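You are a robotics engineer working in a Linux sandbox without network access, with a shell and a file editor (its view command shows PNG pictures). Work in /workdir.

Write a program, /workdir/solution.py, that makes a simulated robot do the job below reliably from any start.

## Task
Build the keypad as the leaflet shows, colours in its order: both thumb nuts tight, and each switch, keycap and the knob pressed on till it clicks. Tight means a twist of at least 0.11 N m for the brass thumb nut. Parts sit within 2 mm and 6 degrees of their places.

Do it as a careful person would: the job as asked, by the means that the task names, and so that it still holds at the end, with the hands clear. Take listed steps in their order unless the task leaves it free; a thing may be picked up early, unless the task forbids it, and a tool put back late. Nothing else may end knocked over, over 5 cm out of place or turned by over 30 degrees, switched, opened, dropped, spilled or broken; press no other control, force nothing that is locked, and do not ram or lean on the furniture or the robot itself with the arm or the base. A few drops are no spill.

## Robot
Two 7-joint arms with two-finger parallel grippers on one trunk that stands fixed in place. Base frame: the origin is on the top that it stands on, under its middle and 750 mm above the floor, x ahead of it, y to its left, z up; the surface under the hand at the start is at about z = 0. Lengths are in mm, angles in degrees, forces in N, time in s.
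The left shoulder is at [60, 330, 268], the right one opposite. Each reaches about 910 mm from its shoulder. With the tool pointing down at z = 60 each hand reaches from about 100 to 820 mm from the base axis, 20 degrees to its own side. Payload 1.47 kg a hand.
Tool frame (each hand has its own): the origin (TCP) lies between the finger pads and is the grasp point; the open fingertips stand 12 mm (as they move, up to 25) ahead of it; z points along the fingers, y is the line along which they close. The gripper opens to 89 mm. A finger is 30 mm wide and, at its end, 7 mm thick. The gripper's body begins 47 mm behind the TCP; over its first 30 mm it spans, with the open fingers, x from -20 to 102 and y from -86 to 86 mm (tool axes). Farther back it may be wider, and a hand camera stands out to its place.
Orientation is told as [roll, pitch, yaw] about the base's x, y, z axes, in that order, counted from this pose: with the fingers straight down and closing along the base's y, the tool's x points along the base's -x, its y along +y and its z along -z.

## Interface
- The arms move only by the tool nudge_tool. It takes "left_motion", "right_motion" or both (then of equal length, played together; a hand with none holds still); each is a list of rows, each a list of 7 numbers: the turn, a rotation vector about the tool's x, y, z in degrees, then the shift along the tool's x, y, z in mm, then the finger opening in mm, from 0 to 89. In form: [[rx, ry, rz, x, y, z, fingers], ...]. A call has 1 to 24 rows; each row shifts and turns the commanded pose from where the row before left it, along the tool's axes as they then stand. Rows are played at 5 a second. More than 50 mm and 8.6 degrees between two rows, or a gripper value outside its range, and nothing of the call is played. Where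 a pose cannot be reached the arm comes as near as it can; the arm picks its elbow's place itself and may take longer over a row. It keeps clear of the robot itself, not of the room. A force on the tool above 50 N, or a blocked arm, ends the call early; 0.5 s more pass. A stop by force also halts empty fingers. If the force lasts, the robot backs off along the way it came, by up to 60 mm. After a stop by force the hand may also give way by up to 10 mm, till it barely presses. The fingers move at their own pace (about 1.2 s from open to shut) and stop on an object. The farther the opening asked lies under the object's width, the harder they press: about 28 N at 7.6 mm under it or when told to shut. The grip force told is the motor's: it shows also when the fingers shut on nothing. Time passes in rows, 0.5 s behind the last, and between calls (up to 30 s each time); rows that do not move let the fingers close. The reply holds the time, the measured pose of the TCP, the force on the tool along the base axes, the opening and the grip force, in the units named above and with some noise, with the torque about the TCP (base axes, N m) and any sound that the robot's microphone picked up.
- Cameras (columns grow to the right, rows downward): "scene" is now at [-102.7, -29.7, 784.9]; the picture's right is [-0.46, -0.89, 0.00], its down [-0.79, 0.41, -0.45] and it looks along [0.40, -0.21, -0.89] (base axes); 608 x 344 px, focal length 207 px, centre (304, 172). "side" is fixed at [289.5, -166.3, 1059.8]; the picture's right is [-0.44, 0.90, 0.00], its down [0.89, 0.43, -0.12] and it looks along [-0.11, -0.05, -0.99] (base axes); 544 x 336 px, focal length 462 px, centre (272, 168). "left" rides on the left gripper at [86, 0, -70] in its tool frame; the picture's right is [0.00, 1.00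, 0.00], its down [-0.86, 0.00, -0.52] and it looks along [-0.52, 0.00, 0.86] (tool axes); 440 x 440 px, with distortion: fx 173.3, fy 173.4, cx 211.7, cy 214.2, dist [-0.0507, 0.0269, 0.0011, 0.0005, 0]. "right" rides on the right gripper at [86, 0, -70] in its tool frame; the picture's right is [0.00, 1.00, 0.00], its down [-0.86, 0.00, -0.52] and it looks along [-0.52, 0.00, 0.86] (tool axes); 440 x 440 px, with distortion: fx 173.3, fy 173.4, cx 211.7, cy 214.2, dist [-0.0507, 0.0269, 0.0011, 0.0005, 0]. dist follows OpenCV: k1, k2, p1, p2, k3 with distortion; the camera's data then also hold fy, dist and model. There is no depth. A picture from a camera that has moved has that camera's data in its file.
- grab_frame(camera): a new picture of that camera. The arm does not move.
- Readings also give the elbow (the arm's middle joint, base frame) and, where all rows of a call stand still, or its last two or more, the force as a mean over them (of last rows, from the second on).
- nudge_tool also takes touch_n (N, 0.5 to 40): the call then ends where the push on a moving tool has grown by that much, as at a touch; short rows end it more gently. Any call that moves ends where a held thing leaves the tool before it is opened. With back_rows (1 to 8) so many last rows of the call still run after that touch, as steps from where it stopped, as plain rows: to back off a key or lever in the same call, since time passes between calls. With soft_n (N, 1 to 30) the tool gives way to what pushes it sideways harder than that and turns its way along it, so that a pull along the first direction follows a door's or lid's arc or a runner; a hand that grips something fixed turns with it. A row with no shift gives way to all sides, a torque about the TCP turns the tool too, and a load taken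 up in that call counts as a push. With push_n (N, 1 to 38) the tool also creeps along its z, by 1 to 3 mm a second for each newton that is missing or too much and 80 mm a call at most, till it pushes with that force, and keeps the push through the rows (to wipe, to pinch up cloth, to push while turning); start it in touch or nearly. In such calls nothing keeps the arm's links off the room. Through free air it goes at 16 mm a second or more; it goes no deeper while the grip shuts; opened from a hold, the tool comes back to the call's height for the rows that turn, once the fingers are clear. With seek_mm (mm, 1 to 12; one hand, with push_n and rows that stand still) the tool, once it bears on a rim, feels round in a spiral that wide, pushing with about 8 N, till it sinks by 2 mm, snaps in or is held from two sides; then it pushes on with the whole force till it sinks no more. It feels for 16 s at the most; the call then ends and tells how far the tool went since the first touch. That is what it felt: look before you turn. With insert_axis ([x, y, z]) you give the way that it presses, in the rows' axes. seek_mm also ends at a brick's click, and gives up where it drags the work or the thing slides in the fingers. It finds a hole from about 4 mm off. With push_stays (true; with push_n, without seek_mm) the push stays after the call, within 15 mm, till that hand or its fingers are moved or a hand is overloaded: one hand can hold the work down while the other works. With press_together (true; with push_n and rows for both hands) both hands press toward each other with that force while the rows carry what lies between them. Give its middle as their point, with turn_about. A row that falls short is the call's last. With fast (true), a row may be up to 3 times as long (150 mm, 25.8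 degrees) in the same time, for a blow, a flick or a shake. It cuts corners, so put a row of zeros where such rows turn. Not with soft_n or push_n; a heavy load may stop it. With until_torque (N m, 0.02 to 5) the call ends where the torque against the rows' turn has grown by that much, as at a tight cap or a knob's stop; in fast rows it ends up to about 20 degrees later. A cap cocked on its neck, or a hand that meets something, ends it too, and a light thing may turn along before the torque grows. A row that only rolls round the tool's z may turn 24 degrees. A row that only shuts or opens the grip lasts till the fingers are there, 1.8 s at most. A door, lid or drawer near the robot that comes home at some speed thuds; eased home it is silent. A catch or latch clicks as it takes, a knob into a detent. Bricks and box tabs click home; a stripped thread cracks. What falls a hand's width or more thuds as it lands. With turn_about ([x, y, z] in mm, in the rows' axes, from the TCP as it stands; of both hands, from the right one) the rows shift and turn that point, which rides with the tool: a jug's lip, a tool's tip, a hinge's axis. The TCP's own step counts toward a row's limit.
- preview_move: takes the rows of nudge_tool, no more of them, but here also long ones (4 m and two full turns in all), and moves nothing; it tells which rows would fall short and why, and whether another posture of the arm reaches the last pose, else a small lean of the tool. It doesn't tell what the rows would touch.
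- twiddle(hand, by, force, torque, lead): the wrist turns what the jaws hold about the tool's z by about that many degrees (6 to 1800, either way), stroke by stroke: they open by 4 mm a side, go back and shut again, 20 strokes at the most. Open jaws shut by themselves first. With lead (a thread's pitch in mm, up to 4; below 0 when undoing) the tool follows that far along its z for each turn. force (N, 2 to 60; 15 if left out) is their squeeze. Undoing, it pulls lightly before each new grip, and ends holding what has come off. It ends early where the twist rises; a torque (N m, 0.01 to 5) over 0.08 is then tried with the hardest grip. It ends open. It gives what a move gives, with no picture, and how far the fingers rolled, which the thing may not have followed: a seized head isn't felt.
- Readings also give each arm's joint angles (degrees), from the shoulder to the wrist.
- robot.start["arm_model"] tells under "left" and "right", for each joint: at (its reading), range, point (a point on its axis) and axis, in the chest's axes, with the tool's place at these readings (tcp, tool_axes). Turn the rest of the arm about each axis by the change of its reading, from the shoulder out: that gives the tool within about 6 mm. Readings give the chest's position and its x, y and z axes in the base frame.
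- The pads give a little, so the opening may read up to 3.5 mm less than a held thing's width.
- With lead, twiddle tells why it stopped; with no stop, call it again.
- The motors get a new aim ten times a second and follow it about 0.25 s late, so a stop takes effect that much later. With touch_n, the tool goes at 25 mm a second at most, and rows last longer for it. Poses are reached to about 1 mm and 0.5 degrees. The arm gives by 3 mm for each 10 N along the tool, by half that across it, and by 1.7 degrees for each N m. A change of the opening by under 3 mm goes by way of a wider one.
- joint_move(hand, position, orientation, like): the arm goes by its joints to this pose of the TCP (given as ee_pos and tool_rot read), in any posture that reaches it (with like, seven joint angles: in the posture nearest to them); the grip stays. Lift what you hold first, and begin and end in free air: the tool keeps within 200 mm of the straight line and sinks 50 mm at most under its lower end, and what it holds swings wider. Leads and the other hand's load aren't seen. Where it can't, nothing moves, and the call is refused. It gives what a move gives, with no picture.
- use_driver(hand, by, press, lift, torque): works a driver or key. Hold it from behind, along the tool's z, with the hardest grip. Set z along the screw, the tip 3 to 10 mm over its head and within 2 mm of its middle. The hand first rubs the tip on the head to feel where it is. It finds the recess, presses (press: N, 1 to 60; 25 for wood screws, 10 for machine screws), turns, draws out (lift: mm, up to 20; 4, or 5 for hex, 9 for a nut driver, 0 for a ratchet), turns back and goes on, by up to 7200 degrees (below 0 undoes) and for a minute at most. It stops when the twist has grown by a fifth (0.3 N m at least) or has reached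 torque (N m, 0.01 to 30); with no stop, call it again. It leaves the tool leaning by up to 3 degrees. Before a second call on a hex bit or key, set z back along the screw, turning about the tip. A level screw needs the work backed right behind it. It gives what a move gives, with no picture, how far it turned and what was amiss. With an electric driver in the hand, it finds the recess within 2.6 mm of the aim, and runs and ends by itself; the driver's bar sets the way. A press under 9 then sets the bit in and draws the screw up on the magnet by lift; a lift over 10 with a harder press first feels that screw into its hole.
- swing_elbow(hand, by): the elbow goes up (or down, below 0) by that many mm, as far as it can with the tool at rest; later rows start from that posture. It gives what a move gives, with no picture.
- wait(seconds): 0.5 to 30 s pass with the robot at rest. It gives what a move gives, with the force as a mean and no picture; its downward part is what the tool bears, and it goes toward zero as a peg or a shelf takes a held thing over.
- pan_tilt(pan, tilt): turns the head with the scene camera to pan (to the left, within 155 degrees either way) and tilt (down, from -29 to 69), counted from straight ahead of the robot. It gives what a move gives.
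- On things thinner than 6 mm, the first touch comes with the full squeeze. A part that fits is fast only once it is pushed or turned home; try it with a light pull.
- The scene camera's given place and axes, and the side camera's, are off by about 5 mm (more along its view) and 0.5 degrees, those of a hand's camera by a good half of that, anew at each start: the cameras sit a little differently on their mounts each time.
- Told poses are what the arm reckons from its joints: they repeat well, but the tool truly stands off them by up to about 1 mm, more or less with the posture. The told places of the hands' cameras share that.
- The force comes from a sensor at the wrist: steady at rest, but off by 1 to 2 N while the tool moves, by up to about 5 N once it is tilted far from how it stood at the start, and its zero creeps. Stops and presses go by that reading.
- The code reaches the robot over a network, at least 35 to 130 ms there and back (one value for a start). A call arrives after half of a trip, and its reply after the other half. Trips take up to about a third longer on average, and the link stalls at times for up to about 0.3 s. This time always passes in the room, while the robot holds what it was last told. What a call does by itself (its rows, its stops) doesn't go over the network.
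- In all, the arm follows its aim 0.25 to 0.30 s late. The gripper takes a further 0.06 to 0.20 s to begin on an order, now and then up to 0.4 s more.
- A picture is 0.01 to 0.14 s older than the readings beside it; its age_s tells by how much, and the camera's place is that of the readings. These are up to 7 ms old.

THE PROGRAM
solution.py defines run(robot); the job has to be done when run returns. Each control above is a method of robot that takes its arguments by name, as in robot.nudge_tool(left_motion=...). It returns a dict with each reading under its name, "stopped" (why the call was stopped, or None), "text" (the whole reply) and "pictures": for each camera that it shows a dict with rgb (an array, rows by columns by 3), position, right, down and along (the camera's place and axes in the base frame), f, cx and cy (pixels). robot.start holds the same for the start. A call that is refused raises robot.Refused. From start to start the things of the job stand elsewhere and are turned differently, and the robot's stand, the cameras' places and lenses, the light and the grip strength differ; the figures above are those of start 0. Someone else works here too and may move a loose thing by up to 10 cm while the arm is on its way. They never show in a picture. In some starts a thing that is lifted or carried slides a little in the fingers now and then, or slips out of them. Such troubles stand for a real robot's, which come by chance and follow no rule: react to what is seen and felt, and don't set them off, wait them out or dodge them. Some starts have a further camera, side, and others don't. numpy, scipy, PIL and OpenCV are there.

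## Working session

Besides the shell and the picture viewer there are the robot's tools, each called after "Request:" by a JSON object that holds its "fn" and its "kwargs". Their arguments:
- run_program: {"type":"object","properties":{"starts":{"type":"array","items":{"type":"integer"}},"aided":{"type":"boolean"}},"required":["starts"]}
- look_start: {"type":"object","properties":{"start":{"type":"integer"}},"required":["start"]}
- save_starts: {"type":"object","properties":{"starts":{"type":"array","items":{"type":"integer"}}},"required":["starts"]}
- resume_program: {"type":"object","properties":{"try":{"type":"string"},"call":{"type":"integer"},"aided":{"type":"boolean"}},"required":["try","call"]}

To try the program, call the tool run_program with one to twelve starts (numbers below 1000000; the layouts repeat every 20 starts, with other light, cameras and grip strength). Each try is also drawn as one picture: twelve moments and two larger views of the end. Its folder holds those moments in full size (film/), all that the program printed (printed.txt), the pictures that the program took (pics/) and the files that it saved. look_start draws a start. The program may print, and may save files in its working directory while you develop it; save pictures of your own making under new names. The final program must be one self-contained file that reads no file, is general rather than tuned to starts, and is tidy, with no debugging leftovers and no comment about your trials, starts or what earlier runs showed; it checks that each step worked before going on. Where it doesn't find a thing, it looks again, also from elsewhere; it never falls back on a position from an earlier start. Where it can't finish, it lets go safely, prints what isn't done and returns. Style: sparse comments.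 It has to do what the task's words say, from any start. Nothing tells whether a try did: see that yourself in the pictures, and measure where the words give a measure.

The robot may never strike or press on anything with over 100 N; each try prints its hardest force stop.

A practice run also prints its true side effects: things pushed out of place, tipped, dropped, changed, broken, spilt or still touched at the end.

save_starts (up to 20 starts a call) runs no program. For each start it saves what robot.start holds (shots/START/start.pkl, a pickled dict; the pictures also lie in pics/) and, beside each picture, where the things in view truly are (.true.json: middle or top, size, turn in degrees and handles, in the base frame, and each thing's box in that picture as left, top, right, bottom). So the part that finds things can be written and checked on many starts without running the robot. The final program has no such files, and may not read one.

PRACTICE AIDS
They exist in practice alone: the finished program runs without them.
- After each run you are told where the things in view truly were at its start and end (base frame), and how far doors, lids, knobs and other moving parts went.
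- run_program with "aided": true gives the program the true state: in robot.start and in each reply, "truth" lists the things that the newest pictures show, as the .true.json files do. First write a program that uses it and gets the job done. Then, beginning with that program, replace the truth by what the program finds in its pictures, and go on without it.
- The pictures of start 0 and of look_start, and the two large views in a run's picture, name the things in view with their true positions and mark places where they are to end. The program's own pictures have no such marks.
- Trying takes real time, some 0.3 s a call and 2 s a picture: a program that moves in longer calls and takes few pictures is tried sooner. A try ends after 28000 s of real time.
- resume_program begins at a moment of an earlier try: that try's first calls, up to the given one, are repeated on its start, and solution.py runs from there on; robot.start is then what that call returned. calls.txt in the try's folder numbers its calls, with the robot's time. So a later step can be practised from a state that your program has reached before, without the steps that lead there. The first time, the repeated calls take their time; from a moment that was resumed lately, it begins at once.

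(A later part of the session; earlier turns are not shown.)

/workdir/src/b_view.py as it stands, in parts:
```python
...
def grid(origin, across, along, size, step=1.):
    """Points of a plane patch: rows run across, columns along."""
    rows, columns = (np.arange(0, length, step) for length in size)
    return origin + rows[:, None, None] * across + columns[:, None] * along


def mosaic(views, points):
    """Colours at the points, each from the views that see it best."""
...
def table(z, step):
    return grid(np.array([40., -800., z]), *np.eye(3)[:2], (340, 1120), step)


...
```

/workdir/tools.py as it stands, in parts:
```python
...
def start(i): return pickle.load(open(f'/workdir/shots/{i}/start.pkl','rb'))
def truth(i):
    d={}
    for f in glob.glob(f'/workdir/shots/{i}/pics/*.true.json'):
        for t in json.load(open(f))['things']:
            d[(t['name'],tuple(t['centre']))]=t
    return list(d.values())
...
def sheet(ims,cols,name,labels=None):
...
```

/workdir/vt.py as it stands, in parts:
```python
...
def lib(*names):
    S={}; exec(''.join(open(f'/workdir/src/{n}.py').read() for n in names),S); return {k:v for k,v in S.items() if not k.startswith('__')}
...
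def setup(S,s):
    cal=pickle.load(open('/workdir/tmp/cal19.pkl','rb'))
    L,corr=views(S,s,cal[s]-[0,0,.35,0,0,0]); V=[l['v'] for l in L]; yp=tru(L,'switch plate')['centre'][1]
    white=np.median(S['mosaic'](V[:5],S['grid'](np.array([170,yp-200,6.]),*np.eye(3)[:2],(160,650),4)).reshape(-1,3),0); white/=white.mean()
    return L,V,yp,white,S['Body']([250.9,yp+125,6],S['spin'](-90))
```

```bash
cd /workdir; cat src/c_parts.py
```

```text
# ---------------------------------------------------------------- the small parts, by drawing and comparing

HUES = {'red': 0, 'yellow': 43, 'green': 135, 'blue': 218, 'purple': 275}
COLOURS = [*HUES, 'white']
MAIN, DARK, LIGHT = np.eye(3)
UPRIGHT = np.array([1, 1, 1, 0, 0, 1.])
SURE = .7


def square(half, other=None):
    return np.array([[1, 1], [-1, 1], [-1, -1], [1, -1]]) * [half, other or half]


def disc(radius):
    return np.array([spin(angle)[:2, 0] for angle in range(0, 360, 24)]) * radius * 1.007


class Shape:
    """A stack of tapered prisms (z, z, outline, outline, paint) with flat marks (z, outline, paint) on its ends."""

    def __init__(self, kind, colour, layers, marks, rests):
        self.kind, self.colour, self.rests = kind, colour, rests
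        self.name = f'{colour} {kind}'
        self.round = len(layers[0][2]) > 4
        self.height = max(layer[1] for layer in layers)
        self.width = 2 * max(layer[2].max() for layer in layers)
        faces = []
        for z0, z1, low, high, paint in layers:
            low, high = np.insert(low, 2, z0, 1), np.insert(high, 2, z1, 1)
            walls = [np.array([low[i - 1], low[i], high[i], high[i - 1]]) for i in range(len(low))]
            faces += [(face, paint, (z0 + z1) / 2) for face in (*walls, high, low[::-1])]
        for z, outline, paint in marks:
            faces.append((np.insert(outline if z else outline[::-1], 2, z, 1), paint, z or -1))
        self.points = np.vstack([face for face, _, _ in faces]) - UP * self.height / 2
        self.starts = np.cumsum([0] + [len(face) for face, _, _ in faces])
        self.normals = np.array([np.cross(face[1] - face[0], face[2] - face[1]) for face, _, _ in faces])
        self.normals /= norm(self.normals)[:, None]
        self.paints = 255 * np.array([paint for _, paint, _ in faces])
        self.levels = np.array([level for _, _, level in faces]) - self.height / 2

    def depth(self, rot):
        """How far it reaches under its middle."""
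        return -(self.points @ rot[2]).min()


def switch(colour):
    stem = [(11.3, 15.2, bar, bar, MAIN) for bar in (square(2.1, .6), square(.6, 2.1))]
    return Shape('switch', colour, [(0, 1, square(5.9), square(6.8), DARK), (1, 5.4, square(6.8), square(6.8), DARK),
                                    (5.4, 6.2, square(7.5), square(7.5), MAIN), (6.2, 10.7, square(7.5), square(6.5), MAIN),
                                    (10.7, 11.3, square(3.35), square(3.35), DARK), *stem], [], (78, 105, 137))


def keycap(colour):
    bars, slant = [square(3.75, .45), square(.45, 3.75)], spin(45)[:2, :2]
    symbol = {'green': [(disc(3.05), LIGHT)], 'red': [(square(2.8), LIGHT)], 'purple': [(square(2.7) @ slant, LIGHT)],
              'blue': [(disc(3.5), LIGHT), (disc(2.05), MAIN)], 'yellow': [(bar, DARK) for bar in bars],
              'white': [(bar @ slant, DARK) for bar in bars]}[colour]
    return Shape('keycap', colour, [(0, 10.3, square(9), square(8.2), MAIN), (10.3, 12, square(8.2), square(6.8), MAIN)],
                 [(12, *mark) for mark in symbol], (95, 180))


SHAPES = {shape.name: shape for shape in [
    *map(switch, COLOURS), *map(keycap, COLOURS),
    Shape('nut', 'brass', [(0, 3, disc(5.6), disc(5.6), MAIN), (3, 11, disc(7.6), disc(7.6), MAIN)],
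          [(z, disc(2.55), DARK) for z in (0, 11)], (90, 180)),
    Shape('knob', 'black', [(0, 16, disc(10.3), disc(10.3), MAIN)], [(0, disc(3.2), DARK)], (90,))]}


class Patch:
    """The window of a view around a point."""
    ZOOM = 4
    BALL = np.array([point / norm(point) for point in np.array(list(product((-1, 0, 1), repeat=3))) if point.any()])

    def __init__(self, view, point, mat, radius=18):
        self.view, self.eye = view, view.eye
        ball = view.project(point + radius * self.BALL)
        self.corner = ball.min(0).round()
        width, height = np.clip(ball.max(0) - self.corner + 1, 8, 90).astype(int)
        pixels = self.corner + np.stack(np.meshgrid(np.arange(width), np.arange(height)), -1)
        self.rgb = cv2.GaussianBlur(view.sample(pixels), (5, 5), .7)
        self.ramp = np.float32(3 * (pixels - self.corner) / [width, height])
        self.free = np.float32(view.sees(pixels))
        window = self.filled(cv2.convexHull(np.float32(ball))[:, 0])
        self.weight = (window * self.free).ravel()
        self.shown = self.weight.sum() / max(1, window.sum())
        self.spread = max(1.5, np.sqrt(window.sum()) / 13)
        self.light = max(40., np.percentile(self.rgb.mean(-1), 70))
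        half = np.array(MAT_SIZE) / 2
        rim = np.clip(((point - mat.pos) @ mat.rot)[:2] + disc(45), -half, half)
        on_mat = cv2.GaussianBlur(self.filled(view.project(mat.pos + rim @ mat.rot.T[:2])), (5, 5), 1)
        self.zones = [zone for zone in (on_mat, 1 - on_mat) if zone.max() > .01]
        self.blank = self.robust(self.rgb - self.backdrop(self.free))

    def filled(self, outline):
        canvas = np.zeros(self.free.shape, np.float32)
        return cv2.fillPoly(canvas, [np.int32((outline - self.corner) * 16)], 1, shift=4)

    def backdrop(self, weight):
        """The smooth ground, on and off the mat, continued from the weighted pixels."""
        ground = 0
        for zone in self.zones:
            sums = np.dstack([self.rgb, np.ones_like(zone)]) * (weight * zone ** 2)[..., None]
            sums = cv2.GaussianBlur(sums, (0, 0), self.spread) + 1e-3 * sums.mean((0, 1)) + 1e-9
            ground = ground + zone[..., None] * sums[..., :3] / sums[..., 3:]
        return ground

    def robust(self, miss):
        miss = miss.reshape(-1, 3) / self.light
        miss = miss - .5 * (miss @ np.full((3, 1), 1 / 3, np.float32))
        return miss * (self.weight / (1 + np.einsum('ij,ij->i', miss, miss) / .02) ** .25)[:, None]

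    def draw(self, shape, pos, rot):
        """How much of each pixel each paint covers, and which way the main paint faces there."""
        pixels = self.view.project(pos + shape.points @ rot.T)
        pixels = np.int32(((pixels - self.corner + .5) * self.ZOOM - .5) * 16)
        eye = (self.eye - pos) @ rot
        facing = np.einsum('ij,ij->i', eye - shape.points[shape.starts[:-1]], shape.normals) > 0
        slopes = (127 * (shape.normals @ rot.T + 1) * shape.paints[:, :1] / 255).tolist()
        paints = shape.paints.tolist()
        height, width = self.free.shape
        canvas = np.zeros((2, height * self.ZOOM, width * self.ZOOM, 3), np.uint8)
        for i in np.argsort(-abs(shape.levels - eye[2]), kind='stable'):
            if facing[i]:
                outline = pixels[shape.starts[i]:shape.starts[i + 1]]
                cv2.fillConvexPoly(canvas[0], outline, paints[i], shift=4)
                cv2.fillConvexPoly(canvas[1], outline, slopes[i], shift=4)
        return [cv2.GaussianBlur(np.float32(cv2.resize(layer, (width, height), interpolation=cv2.INTER_AREA)) / 255, (7, 7), 1)
                for layer in canvas]

    def compare(self, shape, pos, rot):
        """Misses between the picture and the part at this pose, lit as suits it best; also its main colour."""
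        cover, slope = self.draw(shape, pos, rot)
        rest = np.clip(1 - cover.sum(-1), 0, 1)
        own = (self.rgb - rest[..., None] * self.backdrop(rest ** 6 * self.free)).reshape(-1, 3)
        terms = np.dstack([cover, 2 * slope - cover[..., :1], cover[..., :1] * self.ramp]).reshape(-1, 8)
        terms[:, 3:] -= terms[:, :1] * terms[:, 3:].sum(0) / (terms[:, 0].sum() + 1e-3)
        main = {'black': .4, 'white': 1.3}.get(shape.colour, 1)
        usual = self.light * np.array([[main], [.4], [1.5], *[[0]] * 5])
        trust = np.array([[1e-3 if main == 1 else 2], [2], [.5], *[[.3]] * 3, [1], [1]])
        weighted = terms.T * self.weight
        colours = np.linalg.solve(weighted @ terms + np.diagflat(trust), weighted @ own + trust * usual)
        odd = .2 * np.sqrt(trust) * (colours - usual) / self.light
        return np.vstack([self.robust(own - np.float32(terms @ colours)), odd]), colours, rest

    def outline(self, rest):
        """Contrast across a silhouette, on its fainter sides."""
        rows, columns = np.indices(rest.shape)
        middle = [np.average(index, weights=1.001 - rest) for index in (rows, columns)]
        sectors = np.floor(np.arctan2(rows - middle[0], columns - middle[1]) * 4 / np.pi) % 8
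        bands = [(rest > low) & (rest < high) & (self.free > 0) for low, high in ((.03, .3), (.7, .97))]
        steps = [norm(np.subtract(*(self.rgb[band & (sectors == i)].mean(0) for band in bands)))
                 for i in range(8) if all((band & (sectors == i)).any() for band in bands)]
        return np.percentile(steps or [0], 20) / self.light


class Part(Body):
    """A small part; its position is the middle of its axis."""

    def __init__(self, shape, pos, rot):
        super().__init__(pos, rot)
        self.shape = shape

    def misses(self, patches, change=FIXED):
        pos, rot = self.moved(change)
        return np.concatenate([patch.compare(self.shape, pos, rot)[0] for patch in patches]).ravel()

    def rate(self, patches):
        """Note what is left unexplained in the windows, and the share of its own pixels' detail that the part explains."""
        misses, self.colours, self.rests = zip(*(patch.compare(self.shape, self.pos, self.rot) for patch in patches))
        self.cost = sum(np.sum(miss ** 2) for miss in misses)
        masks = [rest.ravel() < .97 for rest in self.rests]
        left = sum(np.sum(miss[:len(mask)][mask] ** 2) for miss, mask in zip(misses, masks))
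        self.match = 1 - left / sum(np.sum(patch.blank[mask] ** 2) + 1e-6 for patch, mask in zip(patches, masks))
        return self

    def fit(self, patches, slack, rounds=6):
        probes = np.diag(slack * [.4, .4, .4, 3, 3, 3])[slack > 0]
        misses = self.misses(patches)
        for _ in range(rounds):
            slopes = np.array([self.misses(patches, probe) - self.misses(patches, -probe) for probe in probes]) / 2
            gram = slopes @ slopes.T
            step = -np.linalg.solve(gram + (.004 * np.trace(gram) + 1e-9) * np.eye(len(probes)), slopes @ misses)
            trials = [(self.misses(patches, gain * step @ probes), gain) for gain in (1, 2.2)]
            better, gain = min(trials, key=lambda trial: trial[0] @ trial[0])
            if better @ better >= misses @ misses:
                break
            misses, (self.pos, self.rot) = better, self.moved(gain * step @ probes)
            if abs(gain * step).max() < .2:
                break
        return self.rate(patches)


def patches_at(views, point, mat, count):
    patches = [Patch(view, point, mat) for view in sorted(views, key=lambda view: -view.sharpness(point))
               if view.sharpness(point) > .3 and view.sees(view.project(point[None]))[0]]
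    return [patch for patch in patches if patch.shown > .6][:count]


def colour_name(rgb):
    """Name of the strongest colour among white-balanced pixels; None where all are grey."""
    rgb = rgb.reshape(-1, 3)
    strength = np.ptp(rgb, axis=1) / (rgb.max(1) + 20)
    strong = rgb[strength >= np.percentile(strength, 70)].mean(0)
    hue, saturation, _ = cv2.cvtColor(np.float32([[strong]]), cv2.COLOR_RGB2HSV)[0, 0]
    return min(HUES, key=lambda name: abs(wrap(hue - HUES[name]))) if saturation > .38 else None


def spots(views, points, allowed):
    """Places where something of a small part's size stands out from its surroundings."""
    image = np.uint8(np.clip(mosaic(views, points), 0, 255))
    backdrop = np.float32(cv2.medianBlur(image, 45))
    contrast = (image - backdrop) / (backdrop.mean(-1, keepdims=True) + 30)
    contrast = np.float32(np.minimum(norm(contrast - .5 * contrast.mean(-1, keepdims=True)), .3))
    lines = 0
    for angle in range(0, 180, 10):
        end = (18 * spin(angle)[:2, 0]).round().astype(int)
        stroke = cv2.line(np.zeros((37, 37), np.uint8), (18 - end).tolist(), (18 + end).tolist(), 1)
        lines = np.maximum(lines, cv2.morphologyEx(contrast, cv2.MORPH_OPEN, stroke))
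    energy = cv2.GaussianBlur(np.float32((contrast - lines) * allowed), (0, 0), 5.5)
    peaks = (energy == cv2.dilate(energy, np.ones((17, 17)))) & (energy > .035)
    return points[peaks][np.argsort(-energy[peaks])], contrast


def floor_at(mat, point, margin=0):
    return MAT_Z * np.all(abs((point - mat.pos) @ mat.rot)[:2] < np.array(MAT_SIZE) / 2 + margin)


def recognise(views, spot, mat, white):
    """The parts that may explain what the views show at a spot, the best first."""
    patches = patches_at(views, spot, mat, 3)
    if not patches:
        return []
    view = patches[0].view
    colour = colour_name(view.sample(view.project(grid(spot - [6, 6, 0], *np.eye(3)[:2], (13, 13)))) / white)
    names = [f'{colour or "white"} {kind}' for kind in ('switch', 'keycap')]
    shapes = [SHAPES[name] for name in names + {'yellow': ['brass nut'], None: ['black knob']}.get(colour, [])]

    def guess(shape, rot):
        z = floor_at(mat, spot) + shape.depth(rot)
        return Part(shape, spot + (view.eye - spot) * (z - spot[2]) / (view.eye[2] - spot[2]), rot).rate(patches[:1])

    def doubt(part):
        foot = part.pos[2] - part.shape.depth(part.rot)
        hover = min(abs(foot - floor_at(mat, part.pos, margin)) for margin in (-6, 4))
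        return part.cost * (1 + .08 * (part.tilt > 1) + .1 * np.clip(hover - 1.2, 0, 2))

    def best(parts, count=None):
        return sorted(parts, key=doubt)[:count]

    finds = []
    for shape in shapes:
        seed, = best([guess(shape, spin(yaw)) for yaw in range(0, 1 if shape.round else 90, 15)], 1)
        finds.append(seed.fit(patches[:1], LEVEL).fit(patches, UPRIGHT if len(patches) > 1 else LEVEL))
    if best(finds)[0].match < SURE or floor_at(mat, spot, 12) != floor_at(mat, spot, -6):
        for shape in shapes:
            seeds = [guess(shape, spin(yaw) @ turn([0, tilt, 0])) for tilt in (*shape.rests, 30) for yaw in range(0, 360, 20)]
            seeds = best([seed.fit(patches[:2], LEVEL, 2) for seed in best(seeds, 8)], 2)
            finds += [part for part in (seed.fit(patches, FREE, 9) for seed in seeds) if part.tilt > 12]
    return best(finds)
```

```bash
cd /workdir; cat tools.py vt.py t1.py t3.py t4.py; cat build.sh; cat exp/d1.py
```

```text
import pickle, json, glob, numpy as np, cv2
from PIL import Image
def start(i): return pickle.load(open(f'/workdir/shots/{i}/start.pkl','rb'))
def truth(i):
    d={}
    for f in glob.glob(f'/workdir/shots/{i}/pics/*.true.json'):
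        for t in json.load(open(f))['things']:
            d[(t['name'],tuple(t['centre']))]=t
    return list(d.values())
def up(img,k,box=None):
    if box: img=img[box[1]:box[3],box[0]:box[2]]
    return cv2.resize(img,None,fx=k,fy=k,interpolation=cv2.INTER_CUBIC)
def save(img,name): Image.fromarray(np.clip(img,0,255).astype(np.uint8)).save('/workdir/tmp/'+name+'.png')
def ortho(p,x0,x1,y0,y1,z,k):
    # picture as the robot sees it: up = +x, right = -y
    xs=np.arange(x1,x0,-1/k); ys=np.arange(y1,y0,-1/k)
    P=np.stack(np.broadcast_arrays(xs[:,None],ys[None,:],z+0.),-1)
    uv=proj(p,P)
    return cv2.remap(p['rgb'],uv[...,0].astype(np.float32),uv[...,1].astype(np.float32),cv2.INTER_CUBIC)
def proj(p,P):
    d=np.asarray(P,float)-p['position']
    zz=np.maximum(d@np.asarray(p['along']),1e-3)
    x=d@np.asarray(p['right'])/zz;y=d@np.asarray(p['down'])/zz
    if 'dist' in p:
        k1,k2,p1,p2,k3=p['dist']; r2=x*x+y*y; g=1+k1*r2+k2*r2*r2+k3*r2**3
        x,y=x*g+2*p1*x*y+p2*(r2+2*x*x),y*g+p1*(r2+2*y*y)+2*p2*x*y
    return np.stack([p['cx']+p['f']*x,p['cy']+p.get('fy',p['f'])*y],-1)
def load(path):
    p=json.load(open(path.replace('.png','.json')))
    for k in ('position','right','down','along','dist'):
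        if k in p: p[k]=np.array(p[k],float)
    p['rgb']=np.array(Image.open(path).convert('RGB'))
    p['name']=path.split('/')[-1]
    return p
def pics(run,cam=''):
    import os
    d=glob.glob(f'/workdir/runs/{int(run):03d}_*')[0]
    return [load(f) for f in sorted(glob.glob(d+f'/pics/*{cam}.png'))]
def sheet(ims,cols,name,labels=None):
    h=max(i.shape[0] for i in ims); w=max(i.shape[1] for i in ims)
    rows=-(-len(ims)//cols); out=np.zeros((rows*h,cols*w,3),np.uint8)
    for n,i in enumerate(ims):
        i=np.ascontiguousarray(np.clip(i,0,255).astype(np.uint8))
        if i.ndim==2: i=np.dstack([i]*3)
        if labels: cv2.putText(i,str(labels[n]),(3,14),0,0.45,(255,255,0),1)
        out[n//cols*h:n//cols*h+i.shape[0],n%cols*w:n%cols*w+i.shape[1]]=i
    save(out,name)
def ray(p,u,v):
    K=np.array([[p['f'],0,p['cx']],[0,p.get('fy',p['f']),p['cy']],[0,0,1.]])
    x,y=cv2.undistortPoints(np.array([[[u,v]]],float),K,np.array(p.get('dist',np.zeros(5)),float))[0,0]
    d=x*p['right']+y*p['down']+p['along']; return d/np.linalg.norm(d)
def tri(obs):
    A=np.zeros((3,3));b=np.zeros(3)
    for p,u,v in obs:
        d=ray(p,u,v);m=np.eye(3)-np.outer(d,d);A+=m;b+=m@p['position']
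    return np.linalg.solve(A,b)
def onz(p,u,v,z):
    d=ray(p,u,v); return p['position']+d*(z-p['position'][2])/d[2]
def plane(p,o,eu,ev,w,h,k):
    a=np.arange(0,w,1/k);b=np.arange(0,h,1/k)
    P=np.array(o)+a[None,:,None]*np.array(eu)+b[:,None,None]*np.array(ev)
    uv=proj(p,P)
    return cv2.remap(p['rgb'],uv[...,0].astype(np.float32),uv[...,1].astype(np.float32),cv2.INTER_CUBIC)
np.set_printoptions(precision=2,suppress=True,linewidth=170)
def data(run,s):
    d=f'/workdir/runs/{run:03d}_start{s}'
    L=pickle.load(open(d+'/log.pkl','rb')); F=sorted(glob.glob(d+'/pics/*_right.png'))[1:]
    assert len(F)==len(L),(len(F),len(L))
    for l,f in zip(L,F):
        l['pic']=dict(l['cam'],rgb=np.array(Image.open(f).convert('RGB')))
        for k in ('position','right','down','along','dist'): l['pic'][k]=np.array(l['pic'][k],float)
    return L
from tools import *
import time
def lib(*names):
    S={}; exec(''.join(open(f'/workdir/src/{n}.py').read() for n in names),S); return {k:v for k,v in S.items() if not k.startswith('__')}
SETS=(22,23,24,25,26,27,29,30,35,38)
def views(S,s,corr=None):
    L=data(19,s); corr=np.zeros(6) if corr is None else corr
    for l in L: l['v']=S['View'](l['pic'],l['pos'],l['rot'],l['w'],corr)
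    return L,corr
def tru(L,name):
    for l in L:
        for t in l['truth']:
            if t['name']==name: return t
def things(L):
    T=[]
    for l in L:
        for t in l['truth']:
            if t['size'][0]<50 and not any(u['name']==t['name'] and np.linalg.norm(np.subtract(u['centre'],t['centre']))<4 for u in T): T.append(t)
    return T
def short(n): return n.replace('key switch','switch').replace('thumb ','').replace('volume','black').rstrip('2')
def show(S,part,patches,k=3):
    ims=[]
    for p in patches:
        c,sl=p.draw(part.shape,part.pos,part.rot); m,col,_=p.compare(part.shape,part.pos,part.rot)
        r=np.abs(m.ravel()[:p.rgb.size].reshape(p.rgb.shape))*900
        ims.append(np.vstack([up(p.rgb,k),up(sl*255+c[...,2:]*255+(1-c.sum(-1,keepdims=True))*60,k),up(r,k)]))
    return ims

def setup(S,s):
    cal=pickle.load(open('/workdir/tmp/cal19.pkl','rb'))
    L,corr=views(S,s,cal[s]-[0,0,.35,0,0,0]); V=[l['v'] for l in L]; yp=tru(L,'switch plate')['centre'][1]
    white=np.median(S['mosaic'](V[:5],S['grid'](np.array([170,yp-200,6.]),*np.eye(3)[:2],(160,650),4)).reshape(-1,3),0); white/=white.mean()
    return L,V,yp,white,S['Body']([250.9,yp+125,6],S['spin'](-90))
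from vt import *
import sys
cv2.setNumThreads(1)
S=lib('a_arm','b_view','c_parts'); globals().update(S)
ims=[];lab=[];E=[]
for s in map(int,sys.argv[2:]):
    L,V,yp,white,mat=setup(S,s)
    for n in dict.fromkeys(l['tag'].split('|')[0] for l in L if '|' in l['tag'] and 'board' not in l['tag']):
        ls=[l for l in L if l['tag'] in(n+'|A',n+'|B')][-2:]
        if len(ls)<2: continue
        t=min([t for t in ls[-1]['truth'] if t['name']==n.rstrip('2')],key=lambda t:norm(np.array(t['centre'][:2])-ls[-1]['pos'][:2]),default=None)
        if t is None: continue
        c=np.array(t['centre']); t0=time.time()
        F=recognise([l['v'] for l in ls],c+[1.2,-1,0],mat,white)
        if not F: print(s,n,'none'); continue
        p=F[0]; o=[f for f in F if f.shape is not p.shape or abs(f.tilt-p.tilt)>20][0]
        bad=p.shape.name!=short(n) or abs(p.tilt-t['tilt'])>8 or norm(p.pos-c)>1.8
        if not bad and p.tilt<1: E.append([*(p.pos-c),0 if p.shape.round else wrap(p.yaw-t['yaw'],90),p.match,o.cost/p.cost,time.time()-t0])
        if bad or t['tilt']>3 or p.match<.62 or o.cost/p.cost<1.5: print(s,'%-14s'%short(n),'!!'+p.shape.name if bad else '',p.pos-c,'yaw %.1f tilt %.0f/%d m%.2f next %s %.0f x%.2f'%(0 if p.shape.round else wrap(p.yaw-t['yaw'],90),p.tilt,t['tilt'],p.match,o.shape.kind,o.tilt,o.cost/p.cost))
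        if bad or p.match<.62: ims+=show(S,p,patches_at([l['v'] for l in ls],c,mat,2),2); lab+=[s]*2
E=np.array(E); print(len(E),E.mean(0),E.std(0),E.min(0))
if ims: sheet(ims,18,sys.argv[1],lab+['']*9)
from vt import *
import sys
cv2.setNumThreads(1)
S=lib('a_arm','b_view','c_parts'); globals().update(S)
R=[]
for s in map(int,sys.argv[2:]):
    L,V,yp,white,mat=setup(S,s); V=V[:9]; T=things(L[:9]); t0=time.time()
    board,_=find_board(V); fit_edges([board],V,(12,8,5,3,2),FREE)
    pts=table(11,1.); ok=(pts[...,0]<338)&(norm(pts[...,:2]-[60,-330])>72)&(norm(pts[...,:2])>55)&(abs(pts[...,1]-yp-125)<460)
    for b,size in ((Body([293,yp+125,0],spin(-90)),(113,34)),(Body([199,yp,0],spin(-90)),(110,26)),(board,(108,24))):
        ok&=~np.all(abs((pts-b.pos)@spin(b.yaw))[...,:2]<size,-1)
    ok&=cv2.erode(np.uint8(mosaic(V,pts).sum(-1)>0),np.ones((9,9)))>0
    P,con=spots(V,pts,ok)
    for k,q in enumerate(P):
        F=recognise(V,q,mat,white)
        if not F: continue
        p=F[0]; t=min(T,key=lambda t:norm(p.pos[:2]-t['centre'][:2])); d=norm(p.pos-t['centre']); Q=patches_at(V,q,mat,3); p.rate(Q)
        if d<8: t['hit']=1
        col=np.mean([c[:3].mean(1)/x.light for c,x in zip(p.colours,Q)],0)
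        R.append(dict(s=s,k=k,name=p.shape.name,pos=p.pos,tilt=p.tilt,m=p.match,o=np.mean([x.outline(r) for x,r in zip(Q,p.rests)]),col=col,n=len(Q),whole=1-p.cost/sum((x.blank**2).sum() for x in Q),
             rgb=np.mean([c[0] for c in p.colours],0)/white,true=short(t['name']) if d<8 else None,tt=t['tilt'],d=d,crop=cv2.resize(Q[0].rgb,(70,70))))
    print(s,len(P),'%.0fs'%(time.time()-t0),'missed',[(t['name'],t['centre']) for t in T if 'hit' not in t])
pickle.dump(R,open('tmp/%s.pkl'%sys.argv[1],'wb'))
from tools import *
R=pickle.load(open('tmp/a.pkl','rb'))+pickle.load(open('tmp/b.pkl','rb'))
T=[r for r in R if r['true']]; J=[r for r in R if not r['true']]
W=[r for r in T if r['name']!=r['true'] or abs(r['tilt']-r['tt'])>15]
sc=lambda r:r['m']*min(1,r['o']/.25)
T.sort(key=sc); J.sort(key=lambda r:-sc(r))
print(len(T),len(J),len(W))
def tile(r):
    im=np.zeros((125,100,3),np.uint8); im[:70,:70]=np.clip(r['crop'],0,255)
    for i,t in enumerate(('%s %s'%(r['name'][:3]+r['name'].split()[1][:3],int(r['tilt'])),'m%.2f o%.2f'%(r['m'],r['o']),'%.1f %.1f w%.2f'%(*r['col'][:2],r['whole']),'s%d n%d'%(r['s'],r['n']))): cv2.putText(im,t,(0,82+13*i),0,.38,(255,255,255),1)
    return im
pad=lambda l,n:[tile(r) for r in l[:n]]+[np.zeros((125,100,3),np.uint8)]*(n-len(l[:n]))
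sheet(pad(W,16)+pad(T,16)+pad(J,48),16,'a')
#!/bin/bash
cat "$@" > solution.py; python3 -m py_compile solution.py
import pickle, time
def run(robot):
    h = Hand(robot, 'right'); l = Hand(robot, 'left'); log = []; T = {}
    rng = np.random.default_rng(int(abs(robot.start['left_ee_pos'][0] * 10)))
    def pic(tag):
        g = robot.grab_frame(camera='right'); p = g['pictures']['right']
        log.append(dict(tag=tag, pos=h.pos, rot=h.rot, q=h.joints, w=h.width, cam={k: v for k, v in p.items() if k != 'rgb'}, truth=g['truth']))
        for t in g['truth']:
            n = t['name']
            if 'nut' in n and n in T and norm(np.subtract(T[n]['centre'], t['centre'])) > 5: n += '2'
            T[n] = t
    def go(p, R, fl=None):
        try:
            h.travel(p, R, fl); d = h.joints - h.chain.posture(np.array(p, float), R, h.flipped)[0]
            if abs(d).max() > 12: print('posture', np.round(p), h.joints.round(), d.round())
            return True
        except Trouble as e: print('trouble', e, np.round(p), h.joints.round()); return False
    l.park()
    h.wall = 345; h.opening = 89
    for y, yaw in ((-620, 0), (-440, 15), (-260, -20), (-80, 0), (100, 0)):
        go([295, y, 125], upright(yaw)); pic('survey')
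    yc = T['switch plate']['centre'][1] + 125
    for yaw in (-90, 180, 90):
        go([292, yc, 105], upright(yaw)); pic('case')
    h.opening = 30; h.stay(1)
    go([320, yc - 200, 100], upright(90)); pic('leaflet')
    small = [n for n in T if T[n]['size'][0] < 50]
    odd = [n for n in small if T[n]['tilt'] > 3 or T[n]['foot_top_z'][0] < 5]
    rest = [n for n in small if n not in odd]
    names = ['circuit board'] + odd + list(rng.permutation(rest)[:4])
    near = min(small, key=lambda n: norm(np.array(T[n]['centre'][:2]) - [60, -330]))
    if near not in names: names.append(near)
    for n in names:
        for again in range(2):
            c = np.array(T[n]['centre']); best = None
            for fl in (False, True):
                for yaw in T[n]['yaw'] + np.arange(0, 360, 180 if 'board' in n else 90):
                    R = upright(yaw); B = at_height(c, 72) + 5 * R[:, 0]; w = 58 if 'board' in n else 28
                    s0 = h.strain(B, R, fl, w) + h.strain(at_height(B, 35), R, fl, w) + 100 * fl + abs(wrap(yaw - 90)) * .1
                    for back in (86, 55, 25, 0):
                        A = at_height(c, 85 + 30 * (back == 0)) - back * R[:, 0]
                        s = s0 + h.strain(A, R, fl, w) + (86 - back) * .5
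                        if best is None or s < best[0]: best = s, fl, R, A, B
            s, fl, R, A, B = best
            if s == np.inf: print('no way', n, c); break
            if not go(A, R, fl): break
            pic(n + '|A')
            h.opening = 58 if 'board' in n else 28
            h.stay(1); go(B, R, fl)
            pic(n + '|B'); h.rise()
            if norm(np.array(T[n]['centre']) - c) < 3: break
            print('moved', n, c, T[n]['centre'], T[n]['tilt'])
        if n in odd or 'board' in n:
            for d in (90, -90, 180):
                R2 = spin(d) @ R; P = at_height(c, 90) - 40 * R2[:, 0]
                if h.strain(P, R2, fl) < 100 and go(P, R2, fl): pic(n + '|C'); break
    h.rise(200); pickle.dump(log, open('log.pkl', 'wb')); print(len(log), len(T), 'volume knob' in T)
```

View /workdir/start0/pics/000_scene.png

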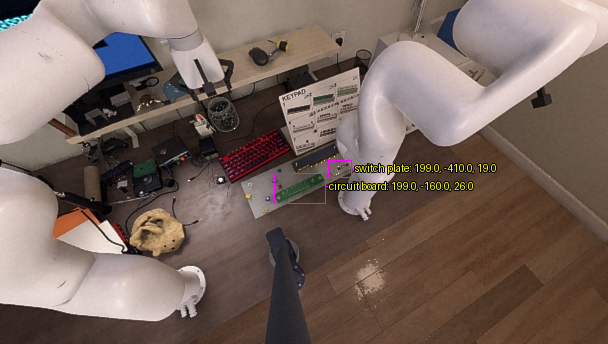

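```bash
cd /workdir; cat > t5.py <<'E'
from vt import *
import sys
S=lib('a_arm','b_view','c_parts'); globals().update(S)
ims=[]
for s in map(int,sys.argv[1:]):
    L,V,yp,white,mat=setup(S,s)
    pts=table(11,1/1.4); im=mosaic(V[:9],pts)[::-1,::-1]
    ims.append(im)
sheet(ims,1,'a',sys.argv[1:])
E
python3 t5.py 24 35 38
```

```text
(no output)
```

View /workdir/tmp/a.png

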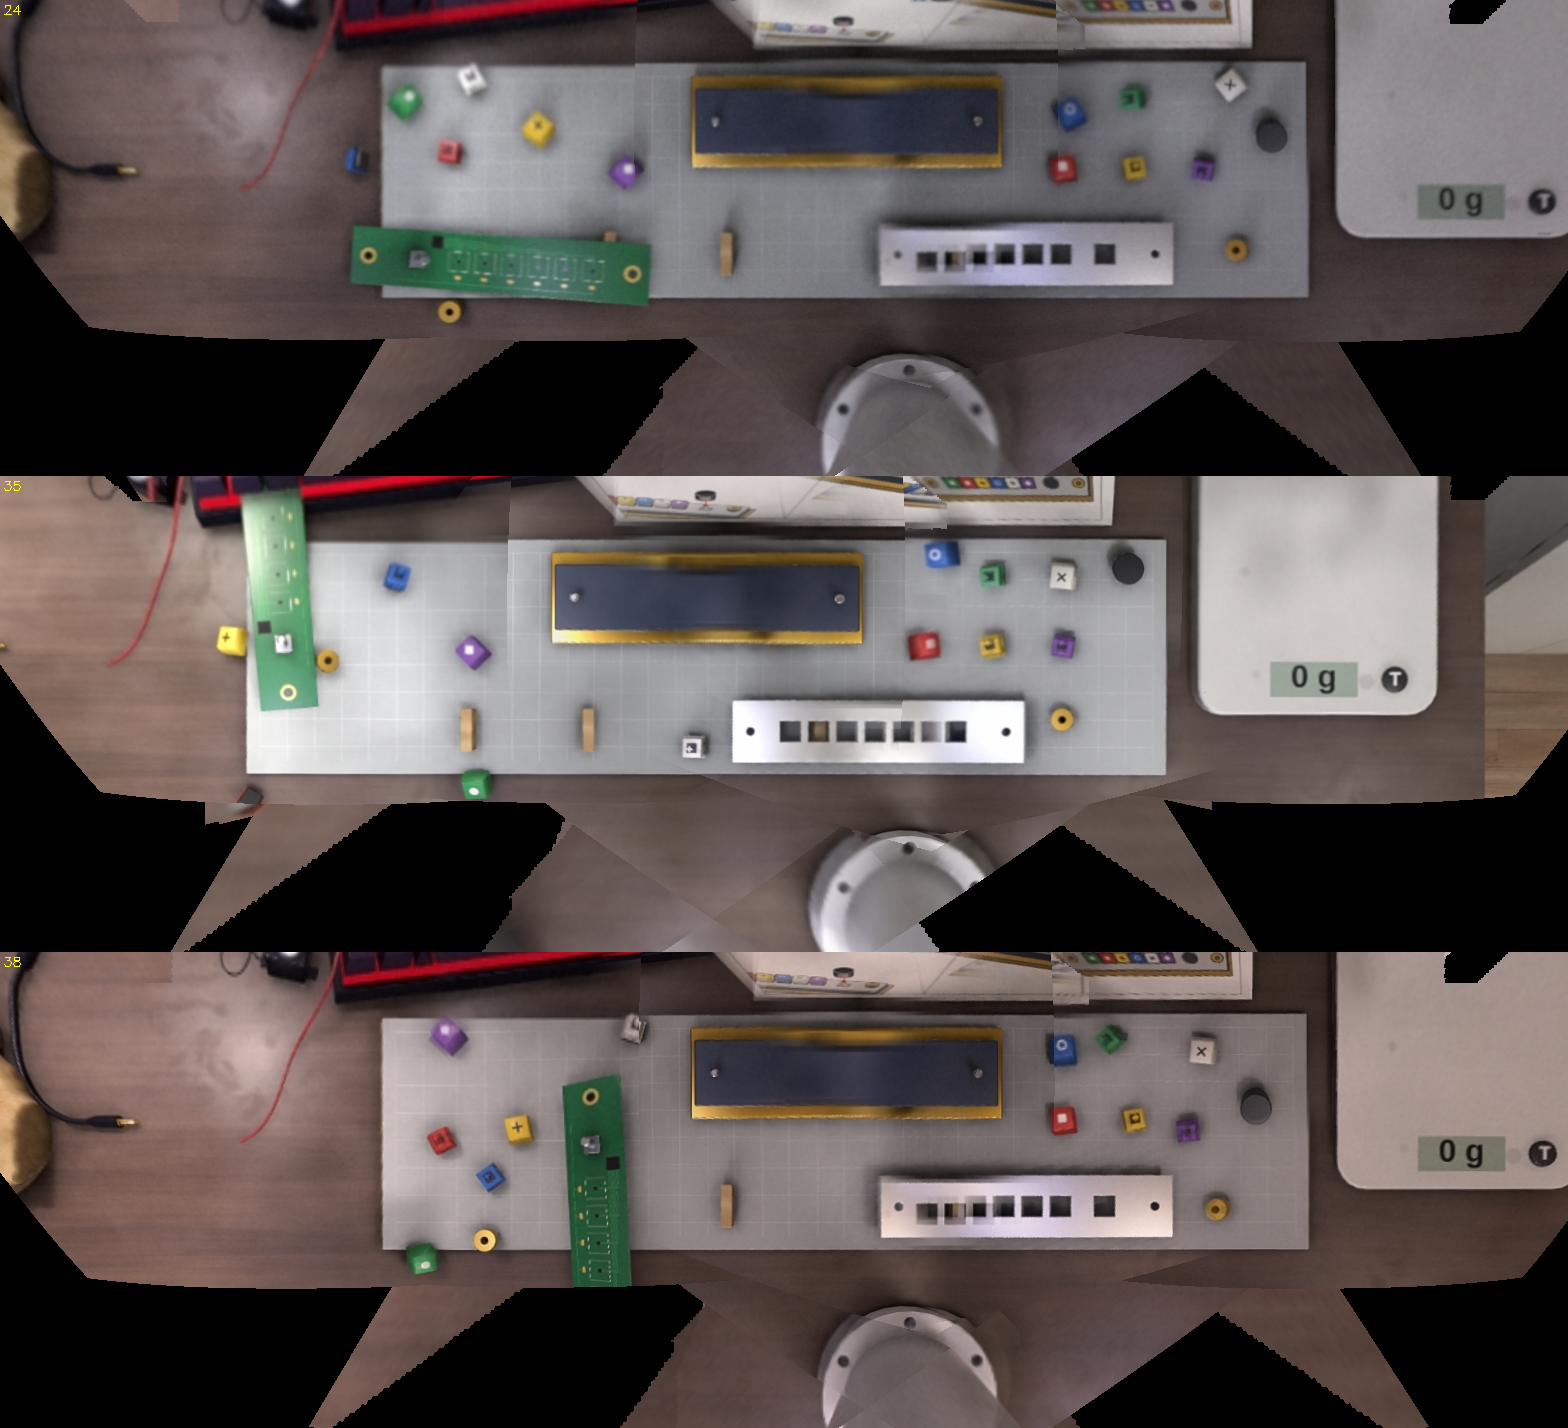

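```bash
cd /workdir; python3 - <<'E'
from tools import *
for i in range(20):
    T=truth(i); b=[t for t in T if t['name']=='circuit board']; p=[t for t in T if t['name']=='switch plate']
    print(i,[ (t['centre'],t['yaw'],t['tilt'],t['foot_top_z']) for t in b], p[0]['centre'][1] if p else None, [(t['name'],t['centre'],t['tilt']) for t in T if t['size'][0]<50 and t['tilt']>3])
print(b[0])
E
cat fake.py | head -80
```

```text
0 [([199.0, -160.0, 26.0], -90.0, 0, [16.0, 37.0])] -410.0 []
1 [([198.0, -146.0, 26.0], -90.0, 0, [16.0, 37.0])] -410.0 []
2 [([168.0, 47.0, 16.0], -96.0, 0, [6.0, 27.0])] -310.0 []
3 [([199.0, -60.0, 26.0], -90.0, 0, [16.0, 37.0])] -310.0 [('blue key switch', [280.0, 163.0, 7.0], 105)]
4 [([191.0, -36.0, 22.0], 86.0, 4, [4.0, 39.0])] -410.0 [('blue key switch', [266.0, 65.0, 7.0], 137)]
5 [([186.0, -149.0, 26.0], 104.0, 0, [16.0, 37.0])] -410.0 [('brass thumb nut', [249.0, 57.0, 8.0], 90)]
6 [([186.0, -232.0, 26.0], -91.0, 0, [16.0, 37.0])] -510.0 [('white key switch', [148.0, -112.0, 7.0], 105), ('purple keycap', [252.0, -46.0, 10.0], 28)]
7 [([199.0, -160.0, 26.0], -90.0, 0, [16.0, 37.0])] -410.0 [('brass thumb nut', [313.0, 51.0, 8.0], 43)]
8 [([194.0, -224.0, 26.0], 71.0, 0, [16.0, 37.0])] -510.0 []
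9 [([182.0, -142.0, 26.0], -111.0, 16, [0.0, 52.0])] -410.0 []
10 [([165.0, -2.0, 16.0], -109.0, 6, [0.0, 32.0])] -410.0 []
11 [([158.0, -170.0, 15.0], -92.0, 11, [0.0, 30.0])] -410.0 [('yellow keycap', [161.0, 33.0, 10.0], 23)]
12 [([199.0, -160.0, 26.0], -90.0, 0, [16.0, 37.0])] -410.0 []
13 [([199.0, -60.0, 26.0], -90.0, 0, [16.0, 37.0])] -310.0 []
14 [([199.0, -160.0, 26.0], -90.0, 0, [16.0, 37.0])] -410.0 [('brass thumb nut', [156.0, -4.0, 8.0], 90)]
15 [([317.0, 122.0, 23.0], -175.0, 4, [6.0, 40.0])] -310.0 [('green keycap', [159.0, -20.0, 9.0], 24), ('red key switch', [145.0, 143.0, 7.0], 137), ('yellow keycap', [263.0, 155.0, 9.0], 23)]
16 [([159.0, 26.0, 15.0], 91.0, 12, [0.0, 30.0])] -310.0 [('yellow keycap', [156.0, -117.0, 9.0], 24)]
17 [([157.0, -82.0, 15.0], -90.0, 12, [0.0, 29.0])] -460.0 []
18 [([182.0, -103.0, 24.0], 3.0, 23, [6.0, 41.0])] -410.0 [('green keycap', [160.0, 18.0, 10.0], 24)]
19 [([176.0, -73.0, 16.0], 5.0, 0, [6.0, 27.0])] -410.0 []
{'name': 'circuit board', 'centre': [176.0, -73.0, 16.0], 'size': [210.0, 42.0, 21.0], 'yaw': 5.0, 'tilt': 0, 'foot_top_z': [6.0, 27.0], 'box': [208, -16, 241, 47]}
# kinematic stand-in for the robot, to check the motion code offline
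import pickle, numpy as np, sys
from tools import start, truth
from scipy.spatial.transform import Rotation as Rot
class Fake:
    class Refused(Exception): pass
    def __init__(s,i,S):
        s.start=start(i); s.o=dict(s.start); s.i=i; s.S=S; s.n=0
    def joint_move(s,hand,position,orientation,like):
        s.n+=1
        s.o.update({hand+'_ee_pos':position,hand+'_tool_rot':orientation,hand+'_joint angles':like}); 
        if s.v: print('jm',np.round(position),np.round(orientation),np.round(like))
        return dict(s.o)
    def nudge_tool(s,right_motion=None,left_motion=None,**k):
        d='right' if right_motion else 'left'
        S=s.S; p=np.array(s.o[d+'_ee_pos'],float); R=Rot.from_euler('xyz',s.o[d+'_tool_rot'],degrees=True).as_matrix()@S['TOOL_DOWN']
        for r in right_motion or left_motion: p=p+R@r[3:6]; R=R@S['turn'](r[:3])
        c=S['Chain'](s.start['arm_model'][d],np.array(s.start['chest position']),np.eye(3))
        q=c.solve(p,R,np.array(s.o[d+'_joint angles']))
        s.o.update({d+'_ee_pos':p,d+'_tool_rot':Rot.from_matrix(R@S['TOOL_DOWN']).as_euler('xyz',degrees=True)})
        if q is not None: s.o[d+'_joint angles']=q
        else: print('no ik for line',d,p)
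        if s.v: print('nudge',d,np.round(p),np.round(s.o[d+'_joint angles']))
        return dict(s.o)
    def grab_frame(s,camera): return dict(pictures={camera:s.start['pictures'][camera]},truth=truth(s.i))
if __name__=='__main__':
    import time,os
    S={}; exec(open('solution.py').read(),S)
    for i in map(int,sys.argv[2:]):
        f=Fake(i,S); f.v=int(sys.argv[1]); t=time.time(); S['run'](f); print(i,f.n,round(time.time()-t,1))
    os.remove('log.pkl')
```

```bash
cd /workdir; cat > t5.py <<'E'
from vt import *
import sys
S=lib('a_arm','b_view','c_parts'); globals().update(S)
ims=[]
for s in map(int,sys.argv[1:]):
    L,V,yp,white,mat=setup(S,s)
    upv=np.array([.5,0,.866])
    pts=grid(np.array([345,yp+215,3.])+200*upv,-upv,np.array([0,-1.,0]),(210,400),.5); im=mosaic(V[8:9],pts)
    ims.append(im); ims.append(mosaic(V[:8],pts))
sheet(ims,2,'a')
for i in range(20):
    st=start(i); print(i,st['right_ee_pos'],st['right_tool_rot'],st['left_ee_pos'],st['chest position'])
E
python3 t5.py 24 35 
```

```text
0 [68.0, -730.3, 321.5] [0.0, 0.0, 0.0] [463.0, -12.7, 347.0] [0.0, -0.2, 267.9]
1 [68.7, -730.3, 356.6] [0.0, 0.0, 0.1] [462.8, -12.3, 333.0] [0.1, 0.0, 267.9]
2 [121.7, -725.5, 252.9] [0.1, 0.0, 0.0] [461.1, 41.2, 247.8] [0.1, 0.1, 268.1]
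3 [355.4, -297.7, 321.1] [-0.3, -0.2, -0.1] [385.0, 70.8, 281.2] [0.0, -0.2, 268.1]
4 [68.7, -730.8, 336.8] [-0.1, -0.1, 0.0] [388.8, -49.9, 282.9] [0.1, -0.1, 268.2]
5 [68.8, -730.4, 313.4] [0.0, 0.0, 0.1] [524.1, -24.8, 268.2] [-0.1, 0.1, 268.0]
6 [68.2, -730.6, 331.8] [0.0, 0.0, 0.0] [462.6, -4.6, 293.7] [0.2, -0.1, 267.8]
7 [68.3, -730.3, 333.6] [0.0, 0.0, 0.0] [462.1, -19.2, 290.6] [0.1, -0.0, 267.8]
8 [68.5, -730.2, 338.5] [0.0, 0.0, 0.0] [458.7, -58.6, 251.1] [0.1, -0.2, 268.0]
9 [67.9, -730.5, 355.8] [0.1, 0.0, 0.0] [462.8, -1.2, 353.0] [0.0, 0.0, 268.0]
10 [68.4, -730.8, 356.2] [0.0, 0.0, 0.0] [456.8, -72.1, 258.3] [-0.0, 0.1, 268.0]
11 [68.7, -730.2, 286.5] [0.0, 0.0, 0.0] [499.3, -29.8, 295.0] [0.0, 0.0, 268.0]
12 [68.0, -730.5, 323.2] [-0.1, 0.0, 0.0] [387.0, -59.1, 312.3] [0.1, -0.0, 267.9]
13 [424.0, -288.6, 258.4] [0.0, 0.0, 0.0] [382.1, 89.7, 330.6] [-0.1, -0.0, 268.0]
14 [67.5, -730.1, 273.9] [0.1, 0.0, -0.2] [463.3, -3.1, 257.8] [0.0, -0.0, 268.2]
15 [353.0, -299.1, 353.8] [0.0, 0.0, 0.0] [451.6, 101.9, 270.3] [-0.2, -0.1, 268.1]
16 [360.8, -289.8, 352.2] [0.0, 0.0, 0.0] [462.5, 14.5, 336.3] [0.1, -0.3, 268.1]
17 [68.4, -730.5, 319.5] [0.0, 0.0, 0.0] [461.6, -33.7, 226.3] [0.1, 0.1, 267.9]
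18 [68.1, -730.5, 309.2] [0.0, 0.0, 0.0] [462.8, -5.4, 355.0] [0.1, -0.0, 268.1]
19 [68.0, -730.6, 319.7] [0.0, 0.0, 0.1] [455.7, -82.2, 266.6] [-0.1, -0.0, 268.0]
```

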